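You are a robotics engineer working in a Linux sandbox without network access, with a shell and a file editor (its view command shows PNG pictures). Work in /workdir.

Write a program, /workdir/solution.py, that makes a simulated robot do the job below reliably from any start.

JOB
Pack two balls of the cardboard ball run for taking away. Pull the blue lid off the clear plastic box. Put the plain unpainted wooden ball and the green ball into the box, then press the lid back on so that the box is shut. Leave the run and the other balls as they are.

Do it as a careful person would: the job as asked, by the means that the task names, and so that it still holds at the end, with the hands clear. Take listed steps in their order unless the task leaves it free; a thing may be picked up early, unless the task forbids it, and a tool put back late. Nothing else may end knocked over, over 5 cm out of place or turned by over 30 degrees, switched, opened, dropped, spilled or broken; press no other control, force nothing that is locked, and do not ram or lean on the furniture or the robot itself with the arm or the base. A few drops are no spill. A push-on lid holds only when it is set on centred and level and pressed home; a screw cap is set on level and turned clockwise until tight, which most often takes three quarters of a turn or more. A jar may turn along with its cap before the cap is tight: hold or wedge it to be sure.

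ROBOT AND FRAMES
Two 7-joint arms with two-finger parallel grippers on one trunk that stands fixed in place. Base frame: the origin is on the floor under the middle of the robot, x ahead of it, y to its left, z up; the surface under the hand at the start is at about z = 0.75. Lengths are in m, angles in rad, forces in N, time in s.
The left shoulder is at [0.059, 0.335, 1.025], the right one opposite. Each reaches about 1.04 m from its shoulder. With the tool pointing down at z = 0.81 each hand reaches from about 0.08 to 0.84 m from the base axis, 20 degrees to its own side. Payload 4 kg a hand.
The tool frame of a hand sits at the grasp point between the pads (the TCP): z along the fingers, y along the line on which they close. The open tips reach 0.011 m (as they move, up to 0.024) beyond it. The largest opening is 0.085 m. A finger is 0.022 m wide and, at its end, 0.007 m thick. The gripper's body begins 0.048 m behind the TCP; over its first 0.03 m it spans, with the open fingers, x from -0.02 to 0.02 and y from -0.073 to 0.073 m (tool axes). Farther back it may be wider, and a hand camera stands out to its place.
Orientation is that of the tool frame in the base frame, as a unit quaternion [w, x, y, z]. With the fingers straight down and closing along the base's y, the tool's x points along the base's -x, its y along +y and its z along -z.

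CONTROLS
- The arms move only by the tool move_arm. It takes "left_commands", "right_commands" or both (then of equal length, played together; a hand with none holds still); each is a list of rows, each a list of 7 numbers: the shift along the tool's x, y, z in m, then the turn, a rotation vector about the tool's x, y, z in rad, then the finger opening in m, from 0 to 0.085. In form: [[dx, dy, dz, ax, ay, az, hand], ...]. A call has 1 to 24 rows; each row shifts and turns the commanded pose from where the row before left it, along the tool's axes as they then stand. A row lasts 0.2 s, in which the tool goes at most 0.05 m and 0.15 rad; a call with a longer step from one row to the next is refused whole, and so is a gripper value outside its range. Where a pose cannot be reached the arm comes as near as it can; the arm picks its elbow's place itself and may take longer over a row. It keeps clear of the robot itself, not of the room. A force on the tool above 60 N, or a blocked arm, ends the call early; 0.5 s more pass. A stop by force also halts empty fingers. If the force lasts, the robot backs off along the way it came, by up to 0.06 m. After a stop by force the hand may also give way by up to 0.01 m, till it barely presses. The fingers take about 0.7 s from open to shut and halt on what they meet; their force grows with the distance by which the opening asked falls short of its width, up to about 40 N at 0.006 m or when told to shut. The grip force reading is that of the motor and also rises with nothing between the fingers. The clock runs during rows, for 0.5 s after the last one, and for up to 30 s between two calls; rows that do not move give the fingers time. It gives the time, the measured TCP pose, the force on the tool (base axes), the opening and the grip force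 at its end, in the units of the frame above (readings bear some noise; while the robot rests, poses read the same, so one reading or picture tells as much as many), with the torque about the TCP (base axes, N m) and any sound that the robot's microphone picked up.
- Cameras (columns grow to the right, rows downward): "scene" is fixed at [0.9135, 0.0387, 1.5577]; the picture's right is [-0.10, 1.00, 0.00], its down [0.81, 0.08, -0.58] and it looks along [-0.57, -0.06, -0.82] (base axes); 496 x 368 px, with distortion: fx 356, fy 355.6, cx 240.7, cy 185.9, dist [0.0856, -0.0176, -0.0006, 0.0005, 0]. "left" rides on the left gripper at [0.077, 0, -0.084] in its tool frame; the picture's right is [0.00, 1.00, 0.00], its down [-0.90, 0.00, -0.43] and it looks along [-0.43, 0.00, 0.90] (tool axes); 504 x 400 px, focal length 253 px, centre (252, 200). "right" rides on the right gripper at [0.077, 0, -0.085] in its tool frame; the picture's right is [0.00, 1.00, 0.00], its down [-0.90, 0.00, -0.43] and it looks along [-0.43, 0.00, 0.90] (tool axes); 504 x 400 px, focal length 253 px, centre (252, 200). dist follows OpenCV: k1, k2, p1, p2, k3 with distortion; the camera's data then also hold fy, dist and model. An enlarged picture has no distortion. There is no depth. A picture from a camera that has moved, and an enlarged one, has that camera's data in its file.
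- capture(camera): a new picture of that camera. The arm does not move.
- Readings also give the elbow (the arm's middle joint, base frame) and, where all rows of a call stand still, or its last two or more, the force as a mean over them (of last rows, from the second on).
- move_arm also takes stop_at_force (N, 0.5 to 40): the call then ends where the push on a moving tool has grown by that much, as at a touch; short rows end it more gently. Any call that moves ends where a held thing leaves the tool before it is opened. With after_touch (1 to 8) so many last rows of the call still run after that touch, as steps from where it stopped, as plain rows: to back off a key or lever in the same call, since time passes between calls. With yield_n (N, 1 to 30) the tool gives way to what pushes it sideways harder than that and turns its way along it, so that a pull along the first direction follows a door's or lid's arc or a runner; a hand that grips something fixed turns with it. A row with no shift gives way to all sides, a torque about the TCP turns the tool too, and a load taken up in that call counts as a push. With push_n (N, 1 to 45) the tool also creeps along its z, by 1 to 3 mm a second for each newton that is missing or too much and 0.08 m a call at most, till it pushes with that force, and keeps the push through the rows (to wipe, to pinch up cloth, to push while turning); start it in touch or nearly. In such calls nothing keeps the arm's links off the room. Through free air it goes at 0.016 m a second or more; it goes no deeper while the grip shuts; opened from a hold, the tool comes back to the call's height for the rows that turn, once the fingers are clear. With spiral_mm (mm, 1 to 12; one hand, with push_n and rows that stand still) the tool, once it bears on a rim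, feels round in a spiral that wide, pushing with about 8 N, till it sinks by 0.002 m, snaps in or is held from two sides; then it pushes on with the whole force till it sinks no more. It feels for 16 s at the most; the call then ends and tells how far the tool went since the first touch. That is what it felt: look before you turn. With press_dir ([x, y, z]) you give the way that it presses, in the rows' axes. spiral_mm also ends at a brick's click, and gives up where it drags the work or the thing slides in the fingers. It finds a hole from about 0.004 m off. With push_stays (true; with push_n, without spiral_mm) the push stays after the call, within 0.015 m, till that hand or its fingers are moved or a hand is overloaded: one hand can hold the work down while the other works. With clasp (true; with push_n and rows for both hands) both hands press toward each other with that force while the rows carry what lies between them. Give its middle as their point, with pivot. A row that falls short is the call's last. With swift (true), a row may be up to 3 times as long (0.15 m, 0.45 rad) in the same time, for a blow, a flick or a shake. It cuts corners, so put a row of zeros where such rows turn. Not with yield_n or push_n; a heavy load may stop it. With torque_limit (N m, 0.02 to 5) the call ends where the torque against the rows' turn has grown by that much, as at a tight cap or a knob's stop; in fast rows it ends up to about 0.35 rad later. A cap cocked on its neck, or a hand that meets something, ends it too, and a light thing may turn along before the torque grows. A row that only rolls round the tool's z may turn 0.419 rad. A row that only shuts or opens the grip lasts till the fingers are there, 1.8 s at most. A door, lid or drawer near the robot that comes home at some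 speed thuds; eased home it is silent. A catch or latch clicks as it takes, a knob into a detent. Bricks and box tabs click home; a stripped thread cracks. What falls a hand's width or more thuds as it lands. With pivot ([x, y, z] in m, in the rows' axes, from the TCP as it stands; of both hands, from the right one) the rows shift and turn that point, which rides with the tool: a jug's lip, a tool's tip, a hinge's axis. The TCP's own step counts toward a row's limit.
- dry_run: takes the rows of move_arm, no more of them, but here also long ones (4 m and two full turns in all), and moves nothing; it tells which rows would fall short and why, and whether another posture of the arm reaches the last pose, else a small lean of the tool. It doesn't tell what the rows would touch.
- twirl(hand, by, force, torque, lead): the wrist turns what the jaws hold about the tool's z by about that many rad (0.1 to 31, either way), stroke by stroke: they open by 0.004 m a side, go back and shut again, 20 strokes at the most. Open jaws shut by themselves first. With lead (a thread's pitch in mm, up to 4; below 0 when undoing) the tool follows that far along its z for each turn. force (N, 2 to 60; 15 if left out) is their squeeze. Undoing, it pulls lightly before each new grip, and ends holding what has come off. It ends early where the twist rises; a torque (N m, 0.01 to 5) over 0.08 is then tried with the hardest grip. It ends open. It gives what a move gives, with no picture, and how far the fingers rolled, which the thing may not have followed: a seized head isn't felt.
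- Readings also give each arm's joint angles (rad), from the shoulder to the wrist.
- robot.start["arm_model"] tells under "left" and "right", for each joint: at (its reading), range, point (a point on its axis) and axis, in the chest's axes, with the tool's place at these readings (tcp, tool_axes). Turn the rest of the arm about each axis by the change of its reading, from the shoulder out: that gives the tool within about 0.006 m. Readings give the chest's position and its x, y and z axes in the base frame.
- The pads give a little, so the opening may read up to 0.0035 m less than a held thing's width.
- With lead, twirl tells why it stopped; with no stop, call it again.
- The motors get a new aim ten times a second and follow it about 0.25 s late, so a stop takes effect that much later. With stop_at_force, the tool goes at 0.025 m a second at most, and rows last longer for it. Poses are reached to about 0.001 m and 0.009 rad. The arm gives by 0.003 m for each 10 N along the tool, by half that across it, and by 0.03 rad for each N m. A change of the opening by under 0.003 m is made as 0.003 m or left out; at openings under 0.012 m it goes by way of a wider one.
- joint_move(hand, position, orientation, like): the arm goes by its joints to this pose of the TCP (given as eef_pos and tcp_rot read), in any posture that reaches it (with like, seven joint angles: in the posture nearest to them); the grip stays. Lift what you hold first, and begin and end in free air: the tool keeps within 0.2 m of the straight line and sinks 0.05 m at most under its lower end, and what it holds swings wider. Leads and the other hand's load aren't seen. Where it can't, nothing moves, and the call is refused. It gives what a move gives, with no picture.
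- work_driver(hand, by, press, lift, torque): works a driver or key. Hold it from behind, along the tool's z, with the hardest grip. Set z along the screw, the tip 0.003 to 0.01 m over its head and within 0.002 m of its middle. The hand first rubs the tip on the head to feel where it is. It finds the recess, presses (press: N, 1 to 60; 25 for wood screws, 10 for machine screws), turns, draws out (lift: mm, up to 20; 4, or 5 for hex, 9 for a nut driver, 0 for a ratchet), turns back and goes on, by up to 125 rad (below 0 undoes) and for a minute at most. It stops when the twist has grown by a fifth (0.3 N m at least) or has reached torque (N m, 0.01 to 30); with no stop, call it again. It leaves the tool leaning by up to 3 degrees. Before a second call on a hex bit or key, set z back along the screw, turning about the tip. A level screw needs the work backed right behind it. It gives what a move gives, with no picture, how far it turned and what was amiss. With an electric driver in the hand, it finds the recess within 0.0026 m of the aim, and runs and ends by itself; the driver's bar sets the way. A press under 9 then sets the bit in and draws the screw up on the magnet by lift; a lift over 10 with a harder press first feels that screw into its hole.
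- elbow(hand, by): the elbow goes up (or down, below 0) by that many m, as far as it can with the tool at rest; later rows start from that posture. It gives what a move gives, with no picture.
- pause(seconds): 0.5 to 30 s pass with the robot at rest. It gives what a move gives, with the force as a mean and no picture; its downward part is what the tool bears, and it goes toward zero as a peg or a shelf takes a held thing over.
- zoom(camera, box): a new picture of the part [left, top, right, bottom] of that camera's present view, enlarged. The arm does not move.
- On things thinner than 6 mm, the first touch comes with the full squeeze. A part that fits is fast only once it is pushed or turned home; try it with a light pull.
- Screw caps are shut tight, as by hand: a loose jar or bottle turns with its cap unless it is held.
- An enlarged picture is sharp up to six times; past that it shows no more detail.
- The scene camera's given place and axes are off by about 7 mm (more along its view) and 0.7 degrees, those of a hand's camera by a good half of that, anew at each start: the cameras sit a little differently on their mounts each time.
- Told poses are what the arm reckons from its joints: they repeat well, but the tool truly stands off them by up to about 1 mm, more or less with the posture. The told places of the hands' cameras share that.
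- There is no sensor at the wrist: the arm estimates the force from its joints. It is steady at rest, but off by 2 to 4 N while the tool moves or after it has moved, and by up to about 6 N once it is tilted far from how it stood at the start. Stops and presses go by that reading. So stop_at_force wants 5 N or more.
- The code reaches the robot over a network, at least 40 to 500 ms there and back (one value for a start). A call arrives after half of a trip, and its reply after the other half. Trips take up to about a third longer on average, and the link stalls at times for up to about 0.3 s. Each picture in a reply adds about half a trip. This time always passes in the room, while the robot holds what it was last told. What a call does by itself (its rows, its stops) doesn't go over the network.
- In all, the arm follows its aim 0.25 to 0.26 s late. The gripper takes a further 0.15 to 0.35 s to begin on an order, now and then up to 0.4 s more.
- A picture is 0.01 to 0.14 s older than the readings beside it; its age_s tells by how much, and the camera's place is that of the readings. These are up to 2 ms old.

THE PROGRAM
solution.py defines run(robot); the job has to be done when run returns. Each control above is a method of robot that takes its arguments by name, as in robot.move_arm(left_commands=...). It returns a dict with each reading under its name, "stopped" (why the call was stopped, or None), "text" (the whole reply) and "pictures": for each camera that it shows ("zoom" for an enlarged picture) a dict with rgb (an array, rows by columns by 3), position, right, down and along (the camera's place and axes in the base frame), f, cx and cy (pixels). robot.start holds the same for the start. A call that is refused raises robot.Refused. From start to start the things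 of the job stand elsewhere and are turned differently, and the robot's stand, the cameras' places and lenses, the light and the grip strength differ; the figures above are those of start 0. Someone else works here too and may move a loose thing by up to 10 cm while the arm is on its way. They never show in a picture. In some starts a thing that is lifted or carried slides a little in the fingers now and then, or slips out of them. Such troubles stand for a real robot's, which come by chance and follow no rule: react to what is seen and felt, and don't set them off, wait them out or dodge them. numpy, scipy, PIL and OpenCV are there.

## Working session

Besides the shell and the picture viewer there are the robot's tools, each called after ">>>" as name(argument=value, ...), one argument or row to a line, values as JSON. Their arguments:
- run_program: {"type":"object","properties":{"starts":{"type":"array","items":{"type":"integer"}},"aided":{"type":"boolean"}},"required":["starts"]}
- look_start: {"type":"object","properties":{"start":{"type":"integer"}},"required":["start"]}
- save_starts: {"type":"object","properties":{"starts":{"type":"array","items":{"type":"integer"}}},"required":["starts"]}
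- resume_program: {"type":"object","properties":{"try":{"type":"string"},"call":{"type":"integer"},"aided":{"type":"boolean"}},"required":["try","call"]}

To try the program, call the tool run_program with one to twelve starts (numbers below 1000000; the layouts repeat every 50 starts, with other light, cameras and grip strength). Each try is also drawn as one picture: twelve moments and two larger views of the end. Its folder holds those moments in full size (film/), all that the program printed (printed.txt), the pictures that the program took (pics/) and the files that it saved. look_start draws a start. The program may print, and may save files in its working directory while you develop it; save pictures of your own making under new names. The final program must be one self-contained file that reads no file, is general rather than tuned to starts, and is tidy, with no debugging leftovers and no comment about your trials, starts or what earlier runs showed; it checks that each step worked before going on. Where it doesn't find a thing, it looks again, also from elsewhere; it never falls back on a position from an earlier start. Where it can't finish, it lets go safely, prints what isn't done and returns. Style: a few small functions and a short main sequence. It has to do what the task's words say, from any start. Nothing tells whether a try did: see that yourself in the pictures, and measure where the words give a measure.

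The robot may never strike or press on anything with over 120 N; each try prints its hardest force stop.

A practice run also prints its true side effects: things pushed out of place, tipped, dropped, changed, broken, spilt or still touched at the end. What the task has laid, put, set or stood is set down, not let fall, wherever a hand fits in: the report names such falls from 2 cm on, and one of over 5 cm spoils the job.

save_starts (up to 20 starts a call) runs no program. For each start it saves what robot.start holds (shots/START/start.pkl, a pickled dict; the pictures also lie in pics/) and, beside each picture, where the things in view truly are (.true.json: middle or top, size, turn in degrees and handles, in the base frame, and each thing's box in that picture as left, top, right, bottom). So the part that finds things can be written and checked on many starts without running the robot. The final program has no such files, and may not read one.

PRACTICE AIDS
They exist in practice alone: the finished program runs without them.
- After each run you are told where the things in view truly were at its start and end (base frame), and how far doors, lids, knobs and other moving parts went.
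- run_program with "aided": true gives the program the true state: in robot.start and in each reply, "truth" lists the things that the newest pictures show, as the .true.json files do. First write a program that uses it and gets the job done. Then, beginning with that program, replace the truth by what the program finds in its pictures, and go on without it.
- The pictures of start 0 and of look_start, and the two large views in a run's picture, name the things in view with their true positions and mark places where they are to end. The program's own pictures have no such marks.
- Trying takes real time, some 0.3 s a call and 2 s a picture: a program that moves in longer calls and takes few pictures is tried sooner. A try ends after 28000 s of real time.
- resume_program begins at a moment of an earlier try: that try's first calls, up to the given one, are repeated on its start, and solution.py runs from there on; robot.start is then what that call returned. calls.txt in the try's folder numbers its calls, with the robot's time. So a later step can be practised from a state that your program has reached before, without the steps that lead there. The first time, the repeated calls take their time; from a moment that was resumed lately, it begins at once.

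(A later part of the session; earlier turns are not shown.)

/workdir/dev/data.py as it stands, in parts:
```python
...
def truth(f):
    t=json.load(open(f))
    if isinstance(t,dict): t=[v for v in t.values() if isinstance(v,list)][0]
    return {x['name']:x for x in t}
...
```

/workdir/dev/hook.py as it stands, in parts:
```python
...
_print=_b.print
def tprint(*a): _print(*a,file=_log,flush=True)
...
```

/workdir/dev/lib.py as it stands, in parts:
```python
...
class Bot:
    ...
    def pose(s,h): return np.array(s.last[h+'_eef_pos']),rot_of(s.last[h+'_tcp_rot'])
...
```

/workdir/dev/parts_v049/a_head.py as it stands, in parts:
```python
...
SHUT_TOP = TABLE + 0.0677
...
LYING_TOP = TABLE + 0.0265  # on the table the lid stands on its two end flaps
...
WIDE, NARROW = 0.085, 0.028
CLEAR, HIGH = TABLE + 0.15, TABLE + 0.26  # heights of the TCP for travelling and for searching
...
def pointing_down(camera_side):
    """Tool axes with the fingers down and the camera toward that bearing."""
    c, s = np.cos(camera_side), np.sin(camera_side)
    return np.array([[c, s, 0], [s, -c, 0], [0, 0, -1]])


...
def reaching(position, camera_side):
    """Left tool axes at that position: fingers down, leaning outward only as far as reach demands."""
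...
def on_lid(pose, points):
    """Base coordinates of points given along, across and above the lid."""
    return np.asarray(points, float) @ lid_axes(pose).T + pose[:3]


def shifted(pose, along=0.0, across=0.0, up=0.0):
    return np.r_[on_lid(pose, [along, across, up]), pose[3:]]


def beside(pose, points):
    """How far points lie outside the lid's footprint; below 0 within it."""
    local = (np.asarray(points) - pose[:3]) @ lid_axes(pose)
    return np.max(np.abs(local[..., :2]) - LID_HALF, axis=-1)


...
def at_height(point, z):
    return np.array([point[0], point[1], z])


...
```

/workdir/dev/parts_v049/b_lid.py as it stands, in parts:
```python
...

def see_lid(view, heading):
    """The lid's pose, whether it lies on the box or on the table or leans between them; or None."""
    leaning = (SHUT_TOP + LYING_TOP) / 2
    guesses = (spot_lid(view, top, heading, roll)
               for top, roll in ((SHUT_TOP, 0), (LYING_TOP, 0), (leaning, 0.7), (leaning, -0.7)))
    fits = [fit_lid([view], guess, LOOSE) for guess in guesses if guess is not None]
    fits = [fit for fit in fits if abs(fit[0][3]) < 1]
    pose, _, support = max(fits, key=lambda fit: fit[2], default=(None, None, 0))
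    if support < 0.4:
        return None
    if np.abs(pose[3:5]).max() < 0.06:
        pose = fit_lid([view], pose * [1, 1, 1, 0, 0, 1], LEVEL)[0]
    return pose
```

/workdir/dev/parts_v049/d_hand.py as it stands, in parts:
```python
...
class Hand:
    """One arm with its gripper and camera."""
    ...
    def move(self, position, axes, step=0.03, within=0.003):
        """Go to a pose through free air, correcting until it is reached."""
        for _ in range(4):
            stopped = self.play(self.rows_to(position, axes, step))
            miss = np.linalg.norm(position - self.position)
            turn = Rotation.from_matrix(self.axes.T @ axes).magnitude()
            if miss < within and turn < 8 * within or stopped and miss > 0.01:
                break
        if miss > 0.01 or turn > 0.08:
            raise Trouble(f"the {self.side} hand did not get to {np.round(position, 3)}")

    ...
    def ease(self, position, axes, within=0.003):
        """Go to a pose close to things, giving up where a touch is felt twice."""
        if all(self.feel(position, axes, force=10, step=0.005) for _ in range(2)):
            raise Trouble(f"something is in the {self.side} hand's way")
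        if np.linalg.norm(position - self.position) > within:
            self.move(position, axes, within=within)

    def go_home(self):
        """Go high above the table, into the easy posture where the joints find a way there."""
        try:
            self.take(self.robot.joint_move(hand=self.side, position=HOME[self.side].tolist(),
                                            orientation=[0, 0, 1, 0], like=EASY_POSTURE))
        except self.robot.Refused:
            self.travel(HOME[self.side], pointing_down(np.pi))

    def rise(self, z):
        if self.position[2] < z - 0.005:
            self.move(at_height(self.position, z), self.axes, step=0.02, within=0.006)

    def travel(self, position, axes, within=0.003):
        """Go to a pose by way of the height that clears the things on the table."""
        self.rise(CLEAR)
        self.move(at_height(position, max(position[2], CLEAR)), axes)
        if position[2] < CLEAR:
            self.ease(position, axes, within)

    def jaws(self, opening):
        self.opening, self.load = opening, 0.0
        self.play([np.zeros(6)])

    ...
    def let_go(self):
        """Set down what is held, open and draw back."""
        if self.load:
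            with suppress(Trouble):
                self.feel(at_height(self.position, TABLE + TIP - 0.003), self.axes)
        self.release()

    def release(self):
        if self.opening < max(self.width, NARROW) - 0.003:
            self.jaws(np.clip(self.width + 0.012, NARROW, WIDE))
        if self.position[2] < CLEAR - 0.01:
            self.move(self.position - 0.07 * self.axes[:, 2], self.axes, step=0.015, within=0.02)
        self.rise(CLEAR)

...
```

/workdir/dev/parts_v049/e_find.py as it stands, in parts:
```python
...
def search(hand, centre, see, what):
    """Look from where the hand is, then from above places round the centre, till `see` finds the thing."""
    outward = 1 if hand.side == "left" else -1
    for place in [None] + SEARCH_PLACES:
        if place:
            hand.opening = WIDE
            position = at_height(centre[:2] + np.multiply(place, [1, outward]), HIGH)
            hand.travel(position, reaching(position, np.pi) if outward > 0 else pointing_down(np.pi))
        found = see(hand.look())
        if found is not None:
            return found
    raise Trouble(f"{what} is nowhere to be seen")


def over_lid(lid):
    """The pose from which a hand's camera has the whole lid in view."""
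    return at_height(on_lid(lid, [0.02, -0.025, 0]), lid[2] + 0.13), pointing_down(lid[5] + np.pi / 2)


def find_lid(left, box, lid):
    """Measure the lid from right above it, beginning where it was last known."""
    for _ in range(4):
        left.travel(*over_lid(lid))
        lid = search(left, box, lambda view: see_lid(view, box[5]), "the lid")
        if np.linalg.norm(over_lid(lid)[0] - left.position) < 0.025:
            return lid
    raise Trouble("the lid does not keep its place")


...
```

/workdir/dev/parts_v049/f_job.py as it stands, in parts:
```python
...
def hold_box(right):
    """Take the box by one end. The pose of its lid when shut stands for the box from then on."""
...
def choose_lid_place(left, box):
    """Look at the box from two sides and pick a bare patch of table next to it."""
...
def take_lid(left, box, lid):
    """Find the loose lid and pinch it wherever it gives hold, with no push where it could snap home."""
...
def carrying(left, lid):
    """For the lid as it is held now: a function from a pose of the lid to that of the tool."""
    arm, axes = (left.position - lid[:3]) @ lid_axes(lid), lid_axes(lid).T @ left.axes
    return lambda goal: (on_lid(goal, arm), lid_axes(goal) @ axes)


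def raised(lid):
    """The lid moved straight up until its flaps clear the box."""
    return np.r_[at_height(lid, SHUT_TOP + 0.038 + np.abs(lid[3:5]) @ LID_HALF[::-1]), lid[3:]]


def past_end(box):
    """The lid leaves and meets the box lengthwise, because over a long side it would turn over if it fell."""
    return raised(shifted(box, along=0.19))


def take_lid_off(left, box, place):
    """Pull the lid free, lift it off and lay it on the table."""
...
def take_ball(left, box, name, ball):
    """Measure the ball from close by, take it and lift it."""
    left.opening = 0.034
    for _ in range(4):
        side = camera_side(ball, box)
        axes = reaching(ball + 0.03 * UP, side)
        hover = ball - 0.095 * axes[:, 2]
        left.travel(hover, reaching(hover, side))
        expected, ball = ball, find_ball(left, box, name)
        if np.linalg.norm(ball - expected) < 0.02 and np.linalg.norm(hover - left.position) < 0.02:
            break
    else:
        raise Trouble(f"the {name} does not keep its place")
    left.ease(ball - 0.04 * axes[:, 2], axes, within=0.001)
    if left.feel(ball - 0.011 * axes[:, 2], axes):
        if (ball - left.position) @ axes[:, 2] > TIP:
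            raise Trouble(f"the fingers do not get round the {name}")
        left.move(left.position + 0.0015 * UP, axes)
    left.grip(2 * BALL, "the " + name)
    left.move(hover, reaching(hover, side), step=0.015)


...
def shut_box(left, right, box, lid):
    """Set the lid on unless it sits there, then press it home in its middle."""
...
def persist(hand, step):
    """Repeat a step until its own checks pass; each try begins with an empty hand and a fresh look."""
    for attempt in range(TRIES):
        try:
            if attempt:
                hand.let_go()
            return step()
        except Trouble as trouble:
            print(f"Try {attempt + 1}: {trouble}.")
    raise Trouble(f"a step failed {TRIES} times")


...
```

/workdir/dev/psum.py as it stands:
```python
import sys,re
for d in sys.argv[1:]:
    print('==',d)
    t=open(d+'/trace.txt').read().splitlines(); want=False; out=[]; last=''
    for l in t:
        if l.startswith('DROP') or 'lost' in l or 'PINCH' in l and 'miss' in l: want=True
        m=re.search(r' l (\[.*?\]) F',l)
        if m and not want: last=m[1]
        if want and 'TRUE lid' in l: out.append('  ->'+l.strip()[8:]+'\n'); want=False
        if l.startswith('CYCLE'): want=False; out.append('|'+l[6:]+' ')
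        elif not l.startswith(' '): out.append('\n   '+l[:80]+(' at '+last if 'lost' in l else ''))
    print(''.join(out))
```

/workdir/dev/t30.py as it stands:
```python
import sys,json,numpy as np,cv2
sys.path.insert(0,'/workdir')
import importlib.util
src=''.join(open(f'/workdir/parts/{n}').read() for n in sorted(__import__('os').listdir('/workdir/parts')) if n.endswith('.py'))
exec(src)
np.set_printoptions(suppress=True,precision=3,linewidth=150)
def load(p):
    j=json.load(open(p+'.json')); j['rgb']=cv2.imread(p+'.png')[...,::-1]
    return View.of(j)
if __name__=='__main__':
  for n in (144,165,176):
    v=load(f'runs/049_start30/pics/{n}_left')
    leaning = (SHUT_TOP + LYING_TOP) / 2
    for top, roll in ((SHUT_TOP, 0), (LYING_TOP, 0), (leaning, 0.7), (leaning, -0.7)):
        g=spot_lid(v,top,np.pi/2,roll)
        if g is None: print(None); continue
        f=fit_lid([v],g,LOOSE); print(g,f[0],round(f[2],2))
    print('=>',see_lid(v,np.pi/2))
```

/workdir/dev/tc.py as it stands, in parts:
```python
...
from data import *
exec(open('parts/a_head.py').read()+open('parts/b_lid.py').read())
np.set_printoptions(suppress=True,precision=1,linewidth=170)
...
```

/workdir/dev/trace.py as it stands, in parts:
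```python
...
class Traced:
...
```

View /workdir/runs/049_start30/pics/144_left.png

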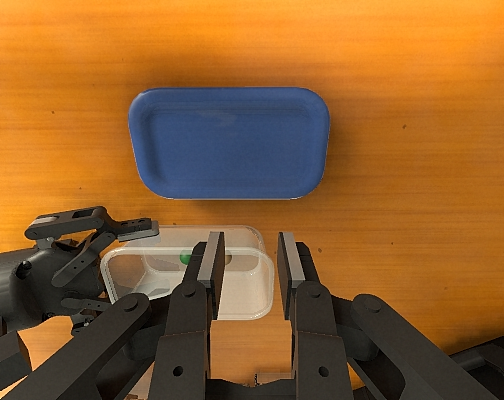

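View /workdir/runs/049_start30/pics/165_left.png

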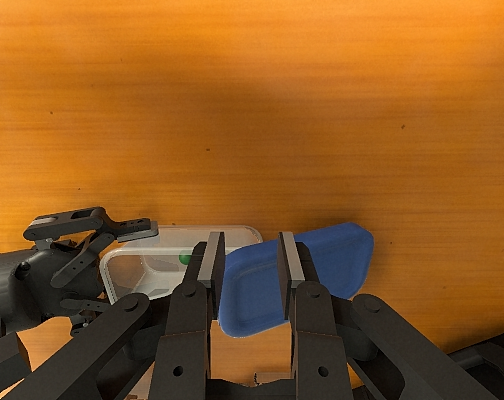

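```bash
cd /workdir; python3 - <<'E'
def sub(p,a,b):
    s=open(p).read(); assert s.count(a)==1,(p,a); open(p,'w').write(s.replace(a,b))
sub('parts/b_lid.py','''    fits = [fit for fit in fits if abs(fit[0][3]) < 1]
''','''    fits = [fit for fit in fits if could_rest(fit[0])]
''')
sub('parts/b_lid.py','''def see_lid(view, heading):''','''def could_rest(pose):
    """Whether a lid could be borne by the table or the box in that pose."""
    return LYING_TOP - 0.012 < pose[2] < SHUT_TOP + 0.03 and np.abs(pose[3:5]).max() < 1


def see_lid(view, heading):''')
sub('parts/e_find.py','''            hand.opening = WIDE
            position = at_height(centre[:2] + np.multiply(place, [1, outward]), HIGH)
            hand.travel(position, reaching(position, np.pi) if outward > 0 else pointing_down(np.pi))
''','''            position = at_height(centre[:2] + np.multiply(place, [1, outward]), HIGH)
            hand.go_to_look(position, reaching(position, np.pi) if outward > 0 else pointing_down(np.pi))
''')
sub('parts/e_find.py','''        left.travel(*over_lid(lid))
''','''        left.go_to_look(*over_lid(lid))
''')
sub('parts/d_hand.py','''    def jaws(self, opening):''','''    def go_to_look(self, position, axes):
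        """Go as near to a viewpoint as the arm gets, the fingers spread out of the camera's way."""
        self.opening = WIDE
        with suppress(Trouble):
            self.travel(position, axes)

    def jaws(self, opening):''')
sub('parts/d_hand.py','''find a way there."""
        try:''','''find a way there."""
        self.go_to_look(at_height(self.position, max(self.position[2], HIGH)), self.axes)
        try:''')
sub('parts/f_job.py','''            if attempt:
                hand.let_go()
''','''            if attempt:
                hand.let_go()
            if attempt >= 2:
                hand.go_home()
''')
E
sed -n '/def go_home/,/def jaws/p' parts/d_hand.py; python3 dev/t30.py
```

```text
    def go_home(self):
        """Go high above the table, into the easy posture where the joints find a way there."""
        self.go_to_look(at_height(self.position, max(self.position[2], HIGH)), self.axes)
        try:
            self.take(self.robot.joint_move(hand=self.side, position=HOME[self.side].tolist(),
                                            orientation=[0, 0, 1, 0], like=EASY_POSTURE))
        except self.robot.Refused:
            self.travel(HOME[self.side], pointing_down(np.pi))

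    def rise(self, z):
        if self.position[2] < z - 0.005:
            self.move(at_height(self.position, z), self.axes, step=0.02, within=0.006)

    def travel(self, position, axes, within=0.003):
        """Go to a pose by way of the height that clears the things on the table."""
        self.rise(CLEAR)
        self.move(at_height(position, max(position[2], CLEAR)), axes)
        if position[2] < CLEAR:
            self.ease(position, axes, within)

    def go_to_look(self, position, axes):
        """Go as near to a viewpoint as the arm gets, the fingers spread out of the camera's way."""
        self.opening = WIDE
        with suppress(Trouble):
            self.travel(position, axes)

    def jaws(self, opening):
[ 0.317 -0.055  0.818  0.     0.     1.556] [ 0.328 -0.059  0.775  0.011  0.005  1.554] 1.0
[ 0.327 -0.059  0.776  0.     0.     1.556] [ 0.328 -0.059  0.775  0.011  0.005  1.554] 1.0
[ 0.322 -0.057  0.797  0.7    0.     1.556] [ 0.328 -0.059  0.775  0.013  0.005  1.554] 1.0
[ 0.322 -0.057  0.797 -0.7    0.     1.556] [ 0.328 -0.059  0.775  0.01   0.005  1.554] 1.0
=> [ 0.327 -0.059  0.775  0.     0.     1.555]
None
[ 0.5   -0.047  0.776  0.     0.     0.109] [ 0.602 -0.045  0.68  -0.228 -0.143 -0.124] 0.56
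None
None
=> None
None
[ 0.5   -0.047  0.776  0.     0.     0.117] [ 0.603 -0.044  0.677 -0.22  -0.146 -0.12 ] 0.55
None
None
=> None
```

```bash
cd /workdir; python3 - <<'E'
def sub(p,a,b):
    s=open(p).read(); assert s.count(a)==1,(p,a); open(p,'w').write(s.replace(a,b))
sub('parts/d_hand.py','''        self.go_to_look(at_height(self.position, max(self.position[2], HIGH)), self.axes)
''','''        with suppress(Trouble):
            self.rise(HIGH)
''')
sub('parts/f_job.py','''    left.opening = 0.034
    for _ in range(4):
''','''    for _ in range(4):
        left.opening = 0.034
''')
E
cat > dev/e24.py <<'E'
def run(robot):
    robot=Traced(robot)
    rng=np.random.default_rng(int(abs(robot.start['left_eef_pos'][0]*1e4+robot.start['right_eef_pos'][1]*1e7)))
    left, right = Hand(robot, "left"), Hand(robot, "right")
    left.go_home(); right.go_home()
    box = persist(right, lambda: hold_box(right))
    persist(left, lambda: choose_lid_place(left, box()))
    globals()['print']=tprint
    b=box(); g=np.array(robot.truth['green ball']['centre'])
    places=[np.r_[at_height(on_lid(b,[al,ac,0]),LYING_TOP),0,0,b[5]] for al,ac in ((0.18, 0.11), (0.19, 0), (0.04, 0.125), (0.08, -0.125))]
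    places=[(i,p) for i,p in enumerate(places) if beside(p,g)>0.02]
    def drop(lid,share):
        b=box()
        lid=take_lid(left,b,lid)
        carry=carrying(left,lid)
        left.ease(*carry(raised(lid)),within=0.005)
        if share<1:
            left.move(*carry(raised(lid)*(1-share)+past_end(b)*share),step=0.025,within=0.006)
        else:
            left.move(*carry(past_end(b)),step=0.025,within=0.006)
            left.ease(*carry(raised(shifted(b,along=0.19*(2-share)))))
        left.release()
    try:
        for k in range(6):
            i,place=places[(k+1)%len(places)]; share=rng.uniform(0.2,1.9)
            tprint('CYCLE place',i,'share',round(share,2))
            lid = persist(left, lambda: take_lid_off(left, box(), place))
            persist(left,lambda: drop(lid,share))
            tprint('DROP')
            if k==2: left.go_home()
            persist(left, lambda: shut_box(left, right, box(), lid))
        _print('ok')
    except Trouble as t:
        _print('FAILED',t)
E
dev/build.sh dev dev/e24.py
```

```text
902 solution.py
```

>>> run_program(
  starts=[80,81,65,84],
  aided=true,
)

```text
start 80: the program ran to its end; ended at 1074 s after 662 calls; force stops 0; side effects: stock box is still touched; picture: runs/050_start80/film.png
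truly, at the start (base frame, m): stock box middle [0.45, -0.1, 0.78], turned -90.0 degrees; wooden ball middle [0.724, 0.007, 0.778], turned -90.0 degrees; green ball middle [0.637, -0.01, 0.759], turned -23.0 degrees; lid middle [0.45, -0.1, 0.809], turned -90.0 degrees; left arrow key middle [0.661, 0.253, 0.854], slid to -0.0 (shut 0.0, open 0.002); space key middle [0.625, 0.304, 0.854], slid to -0.0 (shut 0.0, open 0.002); up arrow key middle [0.673, 0.236, 0.854], slid to -0.0 (shut 0.0, open 0.002); down arrow key middle [0.685, 0.219, 0.854], slid to -0.0 (shut 0.0, open 0.002); right arrow key middle [0.696, 0.202, 0.854], slid to -0.0 (shut 0.0, open 0.002); alt key middle [0.589, 0.356, 0.854], slid to -0.0 (shut 0.0, open 0.002); M key middle [0.661, 0.292, 0.854], slid to -0.0 (shut 0.0, open 0.002); comma key middle [0.671, 0.278, 0.854], slid to -0.0 (shut 0.0, open 0.002); N key middle [0.652, 0.306, 0.854], slid to -0.0 (shut 0.0, open 0.002); full stop key middle [0.68, 0.265, 0.854], slid to -0.0 (shut 0.0, open 0.002); B key middle [0.642, 0.319, 0.854], slid to -0.0 (shut 0.0, open 0.002); slash key middle [0.69, 0.251, 0.854], slid to -0.0 (shut 0.0, open 0.002)
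truly, at the end (base frame, m): stock box middle [0.455, -0.117, 0.78], turned -90.0 degrees; wooden ball middle [0.724, 0.007, 0.778], turned -90.0 degrees; green ball middle [0.637, -0.01, 0.759], turned -23.0 degrees; lid middle [0.455, -0.117, 0.809], turned -90.0 degrees; craft stick middle [0.495, -0.5, 0.751], turned -78.0 degrees; cardboard ball run middle [0.807, -0.219, 0.855], turned -90.0 degrees; right arrow key middle [0.696, 0.202, 0.854], slid to -0.0 (shut 0.0, open 0.002); down arrow key middle [0.685, 0.219, 0.854], slid to -0.0 (shut 0.0, open 0.002); carrying handle middle [0.627, 0.242, 0.793], turned to 0.0 degrees (shut 0.0, open 90.0); up arrow key middle [0.673, 0.236, 0.854], slid to -0.0 (shut 0.0, open 0.002); left arrow key middle [0.661, 0.253, 0.854], slid to -0.0 (shut 0.0, open 0.002); right shift key middle [0.708, 0.225, 0.854], slid to -0.0 (shut 0.0, open 0.002); slash key middle [0.69, 0.251, 0.854], slid to -0.0 (shut 0.0, open 0.002); full stop key middle [0.68, 0.265, 0.854], slid to -0.0 (shut 0.0, open 0.002); enter key middle [0.729, 0.235, 0.854], slid to -0.0 (shut 0.0, open 0.002)
truly, parts that move: left arrow key slides from 0 (shut) to 2 (open) mm: -0 at the start, -0 to -0 on the way, -0 at the end; space key slides from 0 (shut) to 2 (open) mm: -0 at the start, -0 to -0 on the way, -0 at the end; up arrow key slides from 0 (shut) to 2 (open) mm: -0 at the start, -0 to -0 on the way, -0 at the end; down arrow key slides from 0 (shut) to 2 (open) mm: -0 at the start, -0 to -0 on the way, -0 at the end; right arrow key slides from 0 (shut) to 2 (open) mm: -0 at the start, -0 to -0 on the way, -0 at the end; alt key slides from 0 (shut) to 2 (open) mm: -0 at the start, -0 to -0 on the way, -0 at the end; M key slides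 from 0 (shut) to 2 (open) mm: -0 at the start, -0 to -0 on the way, -0 at the end; comma key slides from 0 (shut) to 2 (open) mm: -0 at the start, -0 to -0 on the way, -0 at the end
ok

start 81: the program ran to its end; ended at 1100 s after 587 calls; force stops 0; side effects: stock box is still touched; picture: runs/050_start81/film.png
truly, at the start (base frame, m): stock box middle [0.45, -0.1, 0.78], turned -90.0 degrees; wooden ball middle [0.724, 0.007, 0.778], turned -90.0 degrees; green ball middle [0.481, 0.117, 0.759], turned 159.0 degrees; lid middle [0.45, -0.1, 0.809], turned -90.0 degrees; space key middle [0.625, 0.304, 0.854], slid to -0.0 (shut 0.0, open 0.002); alt key middle [0.589, 0.356, 0.854], slid to -0.0 (shut 0.0, open 0.002); left arrow key middle [0.661, 0.253, 0.854], slid to -0.0 (shut 0.0, open 0.002); fn key middle [0.577, 0.373, 0.854], slid to -0.0 (shut 0.0, open 0.002); cardboard ball run middle [0.807, -0.219, 0.855], turned -90.0 degrees; up arrow key middle [0.673, 0.236, 0.854], slid to -0.0 (shut 0.0, open 0.002); ctrl key middle [0.565, 0.39, 0.854], slid to -0.0 (shut 0.0, open 0.002); B key middle [0.642, 0.319, 0.854], slid to -0.0 (shut 0.0, open 0.002); N key middle [0.652, 0.306, 0.854], slid to -0.0 (shut 0.0, open 0.002); down arrow key middle [0.685, 0.219, 0.854], slid to -0.0 (shut 0.0, open 0.002); M key middle [0.661, 0.292, 0.854], slid to -0.0 (shut 0.0, open 0.002); X key middle [0.613, 0.36, 0.854], slid to -0.0 (shut 0.0, open 0.002)
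truly, at the end (base frame, m): stock box middle [0.45, -0.099, 0.78], turned -90.0 degrees; wooden ball middle [0.724, 0.007, 0.778], turned -90.0 degrees; green ball middle [0.483, 0.176, 0.759], turned 156.0 degrees; lid middle [0.45, -0.099, 0.809], turned -90.0 degrees; cardboard ball run middle [0.807, -0.219, 0.855], turned -90.0 degrees; right arrow key middle [0.696, 0.202, 0.854], slid to -0.0 (shut 0.0, open 0.002); down arrow key middle [0.685, 0.219, 0.854], slid to -0.0 (shut 0.0, open 0.002); carrying handle middle [0.627, 0.242, 0.793], turned to 0.0 degrees (shut 0.0, open 90.0); up arrow key middle [0.673, 0.236, 0.854], slid to -0.0 (shut 0.0, open 0.002); left arrow key middle [0.661, 0.253, 0.854], slid to -0.0 (shut 0.0, open 0.002); right shift key middle [0.708, 0.225, 0.854], slid to -0.0 (shut 0.0, open 0.002); slash key middle [0.69, 0.251, 0.854], slid to -0.0 (shut 0.0, open 0.002); full stop key middle [0.68, 0.265, 0.854], slid to -0.0 (shut 0.0, open 0.002); enter key middle [0.729, 0.235, 0.854], slid to -0.0 (shut 0.0, open 0.002); comma key middle [0.671, 0.278, 0.854], slid to -0.0 (shut 0.0, open 0.002); space key middle [0.625, 0.304, 0.854], slid to -0.0 (shut 0.0, open 0.002)
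truly, parts that move: space key slides from 0 (shut) to 2 (open) mm: -0 at the start, -0 to -0 on the way, -0 at the end; alt key slides from 0 (shut) to 2 (open) mm: -0 at the start, -0 to -0 on the way, -0 at the end; left arrow key slides from 0 (shut) to 2 (open) mm: -0 at the start, -0 to -0 on the way, -0 at the end; fn key slides from 0 (shut) to 2 (open) mm: -0 at the start, -0 to -0 on the way, -0 at the end; up arrow key slides from 0 (shut) to 2 (open) mm: -0 at the start, -0 to -0 on the way, -0 at the end; ctrl key slides from 0 (shut) to 2 (open) mm: -0 at the start, -0 to -0 on the way, -0 at the end; B key slides from 0 (shut) to 2 (open) mm: -0 at the start, -0 to -0 on the way, -0 at the end; N key slides from 0 (shut) to 2 (open) mm: -0 at the start, -0 to -0 on the way, -0 at the end
ok

start 65: the program ran to its end; ended at 946 s after 682 calls; force stops 0; side effects: stock box is still touched; picture: runs/050_start65/film.png
truly, at the start (base frame, m): stock box middle [0.5, -0.1, 0.78], turned -90.0 degrees; wooden ball middle [0.774, 0.007, 0.778], turned -90.0 degrees; green ball middle [0.582, -0.061, 0.759], turned 86.0 degrees; lid middle [0.5, -0.1, 0.809], turned -90.0 degrees; space key middle [0.675, 0.304, 0.854], slid to -0.0 (shut 0.0, open 0.002); alt key middle [0.639, 0.356, 0.854], slid to -0.0 (shut 0.0, open 0.002); fn key middle [0.627, 0.373, 0.854], slid to -0.0 (shut 0.0, open 0.002); ctrl key middle [0.615, 0.39, 0.854], slid to -0.0 (shut 0.0, open 0.002); left arrow key middle [0.711, 0.253, 0.854], slid to -0.0 (shut 0.0, open 0.002); up arrow key middle [0.723, 0.236, 0.854], slid to -0.0 (shut 0.0, open 0.002); C key middle [0.673, 0.346, 0.854], slid to -0.0 (shut 0.0, open 0.002); V key middle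 [0.683, 0.333, 0.854], slid to -0.0 (shut 0.0, open 0.002); X key middle [0.663, 0.36, 0.854], slid to -0.0 (shut 0.0, open 0.002); B key middle [0.692, 0.319, 0.854], slid to -0.0 (shut 0.0, open 0.002); Z key middle [0.654, 0.374, 0.854], slid to -0.0 (shut 0.0, open 0.002); N key middle [0.702, 0.306, 0.854], slid to -0.0 (shut 0.0, open 0.002)
truly, at the end (base frame, m): stock box middle [0.495, -0.087, 0.782], turned -89.0 degrees; wooden ball middle [0.774, 0.007, 0.778], turned -90.0 degrees; green ball middle [0.582, -0.061, 0.759], turned 86.0 degrees; lid middle [0.496, -0.087, 0.817], turned -89.0 degrees; carrying handle middle [0.677, 0.242, 0.793], turned to 0.0 degrees (shut 0.0, open 90.0); right arrow key middle [0.746, 0.202, 0.854], slid to -0.0 (shut 0.0, open 0.002); down arrow key middle [0.735, 0.219, 0.854], slid to -0.0 (shut 0.0, open 0.002); up arrow key middle [0.723, 0.236, 0.854], slid to -0.0 (shut 0.0, open 0.002); left arrow key middle [0.711, 0.253, 0.854], slid to -0.0 (shut 0.0, open 0.002); right shift key middle [0.758, 0.225, 0.854], slid to -0.0 (shut 0.0, open 0.002); slash key middle [0.74, 0.251, 0.854], slid to -0.0 (shut 0.0, open 0.002); craft stick middle [0.545, -0.5, 0.751], turned -78.0 degrees; full stop key middle [0.73, 0.265, 0.854], slid to -0.0 (shut 0.0, open 0.002); space key middle [0.675, 0.304, 0.854], slid to -0.0 (shut 0.0, open 0.002); comma key middle [0.721, 0.278, 0.854], slid to -0.0 (shut 0.0, open 0.002); M key middle [0.711, 0.292, 0.854], slid to -0.0 (shut 0.0, open 0.002)
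truly, parts that move: space key slides from 0 (shut) to 2 (open) mm: -0 at the start, -0 to -0 on the way, -0 at the end; alt key slides from 0 (shut) to 2 (open) mm: -0 at the start, -0 to -0 on the way, -0 at the end; fn key slides from 0 (shut) to 2 (open) mm: -0 at the start, -0 to -0 on the way, -0 at the end; ctrl key slides from 0 (shut) to 2 (open) mm: -0 at the start, -0 to -0 on the way, -0 at the end; left arrow key slides from 0 (shut) to 2 (open) mm: -0 at the start, -0 to -0 on the way, -0 at the end; up arrow key slides from 0 (shut) to 2 (open) mm: -0 at the start, -0 to -0 on the way, -0 at the end; C key slides from 0 (shut) to 2 (open) mm: -0 at the start, -0 to -0 on the way, -0 at the end; V key slides from 0 (shut) to 2 (open) mm: -0 at the start, -0 to -0 on the way, -0 at the end
FAILED a step failed 8 times

start 84: the program ran to its end; ended at 945 s after 545 calls; force stops 0; side effects: stock box is still touched; picture: runs/050_start84/film.png
truly, at the start (base frame, m): stock box middle [0.45, -0.15, 0.78], turned -90.0 degrees; wooden ball middle [0.724, -0.043, 0.778], turned -90.0 degrees; green ball middle [0.49, 0.007, 0.759], turned -69.0 degrees; down arrow key middle [0.684, 0.169, 0.854], slid to -0.0 (shut 0.0, open 0.002); up arrow key middle [0.673, 0.186, 0.854], slid to -0.0 (shut 0.0, open 0.002); right arrow key middle [0.696, 0.152, 0.854], slid to -0.0 (shut 0.0, open 0.002); left arrow key middle [0.661, 0.203, 0.854], slid to -0.0 (shut 0.0, open 0.002); right shift key middle [0.708, 0.175, 0.854], slid to -0.0 (shut 0.0, open 0.002); slash key middle [0.69, 0.201, 0.854], slid to -0.0 (shut 0.0, open 0.002); full stop key middle [0.68, 0.215, 0.854], slid to -0.0 (shut 0.0, open 0.002); space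 key middle [0.625, 0.254, 0.854], slid to -0.0 (shut 0.0, open 0.002); comma key middle [0.671, 0.228, 0.854], slid to -0.0 (shut 0.0, open 0.002); M key middle [0.661, 0.242, 0.854], slid to -0.0 (shut 0.0, open 0.002); N key middle [0.652, 0.256, 0.854], slid to -0.0 (shut 0.0, open 0.002); apostrophe key middle [0.713, 0.207, 0.854], slid to -0.0 (shut 0.0, open 0.002); carrying handle middle [0.627, 0.192, 0.793], turned to 0.0 degrees (shut 0.0, open 90.0)
truly, at the end (base frame, m): stock box middle [0.449, -0.149, 0.78], turned -90.0 degrees; wooden ball middle [0.724, -0.043, 0.778], turned -90.0 degrees; green ball middle [0.402, 0.068, 0.759], turned -125.0 degrees; lid middle [0.449, -0.149, 0.809], turned -90.0 degrees; cardboard ball run middle [0.807, -0.269, 0.855], turned -90.0 degrees; right arrow key middle [0.696, 0.152, 0.854], slid to -0.0 (shut 0.0, open 0.002); down arrow key middle [0.684, 0.169, 0.854], slid to -0.0 (shut 0.0, open 0.002); carrying handle middle [0.627, 0.192, 0.793], turned to 0.0 degrees (shut 0.0, open 90.0); up arrow key middle [0.673, 0.186, 0.854], slid to -0.0 (shut 0.0, open 0.002); left arrow key middle [0.661, 0.203, 0.854], slid to -0.0 (shut 0.0, open 0.002); right shift key middle [0.708, 0.175, 0.854], slid to -0.0 (shut 0.0, open 0.002); slash key middle [0.69, 0.201, 0.854], slid to -0.0 (shut 0.0, open 0.002); full stop key middle [0.68, 0.215, 0.854], slid to -0.0 (shut 0.0, open 0.002); enter key middle [0.729, 0.185, 0.854], slid to -0.0 (shut 0.0, open 0.002); comma key middle [0.671, 0.228, 0.854], slid to -0.0 (shut 0.0, open 0.002); space key middle [0.625, 0.254, 0.854], slid to -0.0 (shut 0.0, open 0.002)
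truly, parts that move: down arrow key slides from 0 (shut) to 2 (open) mm: -0 at the start, -0 to -0 on the way, -0 at the end; up arrow key slides from 0 (shut) to 2 (open) mm: -0 at the start, -0 to -0 on the way, -0 at the end; right arrow key slides from 0 (shut) to 2 (open) mm: -0 at the start, -0 to -0 on the way, -0 at the end; left arrow key slides from 0 (shut) to 2 (open) mm: -0 at the start, -0 to -0 on the way, -0 at the end; right shift key slides from 0 (shut) to 2 (open) mm: -0 at the start, -0 to -0 on the way, -0 at the end; slash key slides from 0 (shut) to 2 (open) mm: -0 at the start, -0 to -0 on the way, -0 at the end; full stop key slides from 0 (shut) to 2 (open) mm: -0 at the start, -0 to -0 on the way, -0 at the end; space key slides from 0 (shut) to 2 (open) mm: -0 at the start, -0 to -0 on the way, -0 at the end
ok
```

```bash
cd /workdir; python3 dev/psum.py runs/050_* | grep -v '^$' | cut -c1-150; for s in 80 65; do echo; grep -n "TRUE stock\|CYCLE" runs/050_start$s/trace.txt; done
```

```text
== runs/050_start65
|place 1 share 0.29 
   DROP  -> [0.501, 0.104, 0.768] -90.0 0
|place 2 share 0.59 
   DROP  -> [0.436, 0.028, 0.768] -107.0 0
   Try 1: the left hand lost what it held. at [0.4585, 0.1046, 0.8728]  -> [0.42, 0.015, 0.768] -111.0 0
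|place 0 share 0.95 
   Try 1: something is in the left hand's way.
   DROP  -> [0.489, 0.117, 0.768] -88.0 0
   Try 1: the lid does not sit level on the box.
   PINCH miss [0.08 0.  ] [0.826 0.    0.   ]  did not get hold  -> [0.495, -0.084, 0.813] -89.0 2
   Try 2: the lid does not sit level on the box.
   Try 3: the lid does not sit level on the box.
   PINCH miss [0.08 0.  ] [ 0.826 -0.    -0.   ]  did not get hold  -> [0.495, -0.084, 0.813] -89.0 2
   Try 4: the left hand lost what it held. at [0.5369, -0.0841, 0.8498]  -> [0.496, -0.084, 0.813] -89.0 2
   Try 5: the lid does not sit level on the box.
   PINCH miss [0.08 0.  ] [ 0.826 -0.    -0.   ]  did not get hold  -> [0.495, -0.085, 0.813] -90.0 2
   Try 6: the left hand lost what it held. at [0.5366, -0.0836, 0.8486]  -> [0.496, -0.084, 0.813] -90.0 2
   Try 7: the lid does not sit level on the box.
   Try 8: the lid does not sit level on the box.
== runs/050_start80
|place 1 share 0.9 
   DROP  -> [0.45, 0.105, 0.768] -90.0 0
|place 2 share 0.49 
   Try 1: the left hand lost what it held. at [0.3243, 0.0178, 0.8485]  -> [0.325, -0.059, 0.768] -91.0 0
   DROP  -> [0.381, 0.018, 0.768] -115.0 0
   Try 1: something is in the left hand's way.|place 0 share 1.14 
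   DROP  -> [0.437, 0.058, 0.768] -89.0 0
   Try 1: something is in the left hand's way.|place 1 share 0.79 
   Try 1: the lid is still fast.
   DROP  -> [0.454, 0.085, 0.768] -90.0 0
|place 2 share 1.67 
   DROP  -> [0.452, -0.015, 0.8] -88.0 23
|place 0 share 0.67 
   DROP  -> [0.418, 0.091, 0.768] -88.0 0
   Try 1: the left hand lost what it held. at [0.4139, 0.1688, 0.8301]  -> [0.418, 0.089, 0.768] -88.0 0
   Try 2: the lid has not gone home.
== runs/050_start81
|place 2 share 1.65 
   DROP  -> [0.452, 0.0, 0.801] -91.0 23
|place 3 share 1.29 
   DROP  -> [0.429, 0.038, 0.796] -81.0 19
|place 0 share 1.47 
   DROP  -> [0.451, 0.008, 0.798] -90.0 21
|place 2 share 1.89 
   Try 1: the left hand lost what it held. at [0.3498, 0.049, 0.875]  -> [0.368, -0.056, 0.788] -94.0 40
   DROP  -> [0.45, -0.076, 0.814] -91.0 5
|place 3 share 1.81 
   Try 1: the left hand lost what it held. at [0.5754, 0.06, 0.8087]  -> [0.576, -0.029, 0.768] -90.0 0
   Try 2: the left hand lost what it held. at [0.5765, 0.0603, 0.8549]  -> [0.582, -0.047, 0.768] -91.0 0
   DROP  -> [0.456, -0.059, 0.816] -87.0 10
|place 0 share 1.3 
   DROP  -> [0.452, 0.025, 0.797] -91.0 20
== runs/050_start84
|place 2 share 0.67 
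   DROP  -> [0.414, 0.0, 0.798] -84.0 21
|place 3 share 1.74 
   DROP  -> [0.45, -0.096, 0.812] -90.0 7
|place 0 share 1.29 
   DROP  -> [0.449, -0.023, 0.797] -90.0 20
|place 2 share 0.44 
   DROP  -> [0.369, -0.064, 0.768] -108.0 0
   Try 1: the left hand lost what it held. at [0.434, 0.0869, 0.8759]  -> [0.368, -0.019, 0.768] -112.0 0
|place 3 share 0.25 
   DROP  -> [0.536, -0.028, 0.768] -92.0 0
|place 0 share 1.55 
   DROP  -> [0.476, -0.043, 0.799] -97.0 21

1:      TRUE stock box [0.45, -0.1, 0.78] -90.0 0
40:CYCLE place 1 share 0.9
157:CYCLE place 2 share 0.49
263:      TRUE stock box [0.452, -0.107, 0.78] -90.0 0
342:CYCLE place 0 share 1.14
433:      TRUE stock box [0.455, -0.116, 0.78] -90.0 0
490:CYCLE place 1 share 0.79
626:CYCLE place 2 share 1.67
754:CYCLE place 0 share 0.67

1:      TRUE stock box [0.5, -0.1, 0.78] -90.0 0
40:CYCLE place 1 share 0.29
149:CYCLE place 2 share 0.59
316:CYCLE place 0 share 0.95
347:      TRUE stock box [0.495, -0.086, 0.783] -89.0 3
467:      TRUE stock box [0.495, -0.086, 0.783] -89.0 2
516:      TRUE stock box [0.495, -0.086, 0.783] -89.0 3
522:      TRUE stock box [0.495, -0.086, 0.783] -89.0 2
```

```bash
cd /workdir; sed -n '225,268p' runs/050_start80/trace.txt | grep -v fit_lid | cut -c1-170; echo ......; sed -n '408,436p' runs/050_start80/trace.txt | grep -v fit_lid | cut -c1-170; echo ....65; sed -n '316,352p' runs/050_start65/trace.txt | cut -c1-170
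```

```text
  #155 t=252.1 l [0.3262, 0.02, 0.809] F=[2, 2, 0] w=0.0283   
  #156 t=253.9 l [0.3256, 0.0192, 0.7959] F=[1, 2, 6] w=0.0288 {'stop_at_force': 6}  
  #157 t=255.1 l [0.3258, 0.0195, 0.7971] F=[-1, 3, 11] w=0.0120   
  #158 t=258.9 l [0.3258, 0.0205, 0.8715] F=[1, 3, -1] w=0.0120 {'stop_at_force': 10}  
  #159 t=260.4 l [0.386, 0.0934, 0.8762] F=[1, 0, 0] w=0.0120   
  #160 t=261.6 l [0.3861, 0.0935, 0.8763] F=[1, 0, 0] w=0.0281   
  #161 t=263.2 l [0.386, 0.0937, 0.9468] F=[1, 2, -1] w=0.0281   
DROP
      TRUE lid [0.381, 0.018, 0.768] -115.0 0
  #164 PIC right right
  #165 t=267.2 l [0.3498, -0.0415, 0.9063] F=[3, 1, 1] w=0.0852   
  #167 PIC left left
  #168 t=270.1 l [0.412, 0.0269, 0.9072] F=[2, 4, 1] w=0.0852   
  #170 PIC left left
    misalignment 0.1171 [ -69.4349  117.0623  -40.5668    4.4457    2.7759 -444.1826]
  #171 t=273.2 l [0.4145, 0.0886, 0.9] F=[3, 1, 0] w=0.0281   
  #172 t=277.6 l [0.4145, 0.0887, 0.8087] F=[3, 2, -1] w=0.0281 {'stop_at_force': 10}  
  #173 t=279.4 l [0.4141, 0.0891, 0.7967] F=[2, 2, 0] w=0.0281 {'stop_at_force': 6} row 5 (left hand): the force on the tool changed by as much as was asked; the c 
  #174 t=280.9 l [0.4142, 0.0892, 0.7974] F=[2, 1, 2] w=0.0120   
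  #175 t=284.6 l [0.4142, 0.0894, 0.8748] F=[-1, 3, 0] w=0.0120 {'stop_at_force': 10}  
  #176 t=286.0 l [0.4471, 0.1694, 0.8775] F=[2, 1, 0] w=0.0120   
  #177 t=288.5 l [0.4476, 0.1381, 0.8771] F=[2, 3, -1] w=0.0120 {'stop_at_force': 10} row 9 (left hand): the force on the tool changed by as much as was asked; the c 
  #178 t=289.8 l [0.4482, 0.1347, 0.8773] F=[2, 2, 1] w=0.0120 {'stop_at_force': 10} row 4 (left hand): the force on the tool changed by as much as was asked; the c 
Try 1: something is in the left hand's way.
  #179 t=291.6 l [0.4486, 0.1349, 0.8636] F=[1, 3, -1] w=0.0120 {'stop_at_force': 6} row 6 (left hand): the force on the tool changed by as much as was asked; the c 
  #180 t=292.8 l [0.4482, 0.1342, 0.8634] F=[2, 1, 2] w=0.0281   
  #181 t=294.4 l [0.4477, 0.1344, 0.9342] F=[0, 2, 0] w=0.0281   
      TRUE stock box [0.452, -0.107, 0.78] -90.0 0
      TRUE lid [0.443, 0.075, 0.768] -94.0 0
  #184 PIC right right
  #185 t=298.8 l [0.3495, -0.0406, 0.9055] F=[1, 2, 0] w=0.0847   
  #187 PIC left left
......
  #284 t=456.2 l [0.4614, 0.0795, 0.9063] F=[-1, 2, 0] w=0.0847   
  #286 PIC left left
    misalignment 0.1652 [-15.391  165.2092 -40.6917   4.4457   2.7759  13.0865]
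  #287 t=459.4 l [0.4345, 0.1369, 0.8997] F=[2, 2, 0] w=0.0281   
  #288 t=463.8 l [0.4347, 0.1369, 0.8088] F=[0, 3, 0] w=0.0281 {'stop_at_force': 10}  
  #289 t=465.7 l [0.4348, 0.137, 0.7965] F=[2, 2, 1] w=0.0281 {'stop_at_force': 6} row 6 (left hand): the force on the tool changed by as much as was asked; the c 
  #290 t=467.1 l [0.4348, 0.1367, 0.7974] F=[1, 2, 3] w=0.0120   
  #291 t=470.9 l [0.4339, 0.1372, 0.8754] F=[0, 2, -1] w=0.0120 {'stop_at_force': 10}  
  #292 t=471.9 l [0.4497, 0.1614, 0.8766] F=[2, 2, 1] w=0.0120   
  #293 t=474.4 l [0.4501, 0.1304, 0.8764] F=[1, 3, 1] w=0.0120 {'stop_at_force': 10} row 9 (left hand): the force on the tool changed by as much as was asked; the c 
  #294 t=475.7 l [0.4505, 0.1267, 0.8769] F=[2, 4, -1] w=0.0120 {'stop_at_force': 10} row 4 (left hand): the force on the tool changed by as much as was asked; the c 
Try 1: something is in the left hand's way.
  #295 t=479.2 l [0.4504, 0.1285, 0.8405] F=[2, 3, 1] w=0.0120 {'stop_at_force': 6} row 14 (left hand): the force on the tool changed by as much as was asked; the  
  #296 t=480.4 l [0.4504, 0.1261, 0.8402] F=[2, 3, 1] w=0.0283   
  #297 t=482.0 l [0.449, 0.1261, 0.9107] F=[1, 2, 1] w=0.0283   
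      TRUE stock box [0.455, -0.116, 0.78] -90.0 0
      TRUE lid [0.44, 0.058, 0.768] -92.0 0
  #300 PIC right right
....65
CYCLE place 0 share 0.95
  #221 t=347.4 l [0.4586, -0.0968, 0.8989] F=[-1, 0, -2] w=0.0281   
  #222 t=350.0 l [0.4583, -0.0973, 0.849] F=[-1, 0, -1] w=0.0281 {'stop_at_force': 10}  
  #223 t=351.6 l [0.4591, -0.0983, 0.8372] F=[-2, 0, 3] w=0.0281 {'stop_at_force': 6}  
  #224 t=353.0 l [0.4583, -0.0988, 0.8379] F=[-2, -1, 3] w=0.0122   
  #225 t=354.2 l [0.4588, -0.098, 0.8448] F=[-2, -2, -2] w=0.0122   ['heard: pop']
  #226 t=355.1 l [0.4591, -0.098, 0.8478] F=[-1, 0, -2] w=0.0122   
  #227 t=357.5 l [0.4583, -0.0998, 0.8446] F=[0, 0, -1] w=0.0122 {'stop_at_force': 6} row 7 (left hand): the force on the tool changed by as much as was asked; the c 
  #228 t=358.7 l [0.4586, -0.0985, 0.8447] F=[-1, -2, 0] w=0.0281   
  #229 t=360.3 l [0.4577, -0.099, 0.9155] F=[-2, -2, -1] w=0.0281   
  #230 t=363.7 l [0.5266, -0.0804, 0.9469] F=[-1, -1, -2] w=0.0847   
      TRUE lid [0.501, -0.1, 0.815] -90.0 4
  #232 PIC left left
    fit_lid [ 0.5004 -0.0996  0.8228  0.0165 -0.0407  1.5603] 0.96
    fit_lid [ 0.5004 -0.0996  0.8228  0.0167 -0.0408  1.5603] 0.96
    fit_lid [ 0.5004 -0.0996  0.8228  0.0188 -0.0411  1.5605] 0.96
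    fit_lid [ 0.5003 -0.0996  0.8228  0.0153 -0.0405  1.5602] 0.97
    fit_lid [ 0.5002 -0.0982  0.8221  0.     -0.      1.5507] 0.99
    misalignment 0.0024 [ -1.3993   1.948    4.2632   2.9196  -0.3706 -28.2069]
  #233 t=366.9 l [0.5016, -0.0191, 0.9004] F=[-1, 0, -2] w=0.0281   
  #234 t=369.5 l [0.502, -0.0189, 0.8538] F=[0, 0, -1] w=0.0281 {'stop_at_force': 10}  
  #235 t=371.1 l [0.5018, -0.02, 0.8461] F=[-1, 0, 0] w=0.0281 {'stop_at_force': 6} row 4 (left hand): the force on the tool changed by as much as was asked; the c 
  #236 t=372.6 l [0.5021, -0.0201, 0.8462] F=[1, -1, -1] w=0.0122   
  #237 t=374.6 l [0.5016, -0.0226, 0.8785] F=[2, -5, -3] w=0.0122 {'stop_at_force': 10}  
  #238 t=376.0 l [0.5005, -0.0161, 0.8798] F=[-1, -3, -1] w=0.0122 {'stop_at_force': 10} row 4 (left hand): the force on the tool changed by as much as was asked; the c 
  #239 t=377.6 l [0.5002, -0.0103, 0.8795] F=[0, -3, -1] w=0.0122 {'stop_at_force': 10} row 4 (left hand): the force on the tool changed by as much as was asked; the c 
Try 1: something is in the left hand's way.
  #240 t=380.1 l [0.5014, -0.0098, 0.8592] F=[0, -2, 0] w=0.0122 {'stop_at_force': 6} row 10 (left hand): the force on the tool changed by as much as was asked; the  
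  #241 t=381.5 l [0.5014, -0.0098, 0.8592] F=[0, -2, -1] w=0.0277   
  #242 t=383.1 l [0.5016, -0.0094, 0.9296] F=[-1, -1, -1] w=0.0277   
  #244 t=385.9 l [0.5211, -0.0664, 0.9474] F=[-1, 0, -2] w=0.0851   
      TRUE stock box [0.495, -0.086, 0.783] -89.0 3
      TRUE lid [0.497, -0.088, 0.823] -92.0 5
  #246 PIC left left
    fit_lid [ 0.4972 -0.0882  0.8308  0.0562 -0.0693  1.5342] 0.96
    fit_lid [ 0.4972 -0.0882  0.8308  0.0563 -0.0694  1.5342] 0.96
    fit_lid [ 0.4972 -0.0882  0.8308  0.0578 -0.0696  1.5343] 0.96
```

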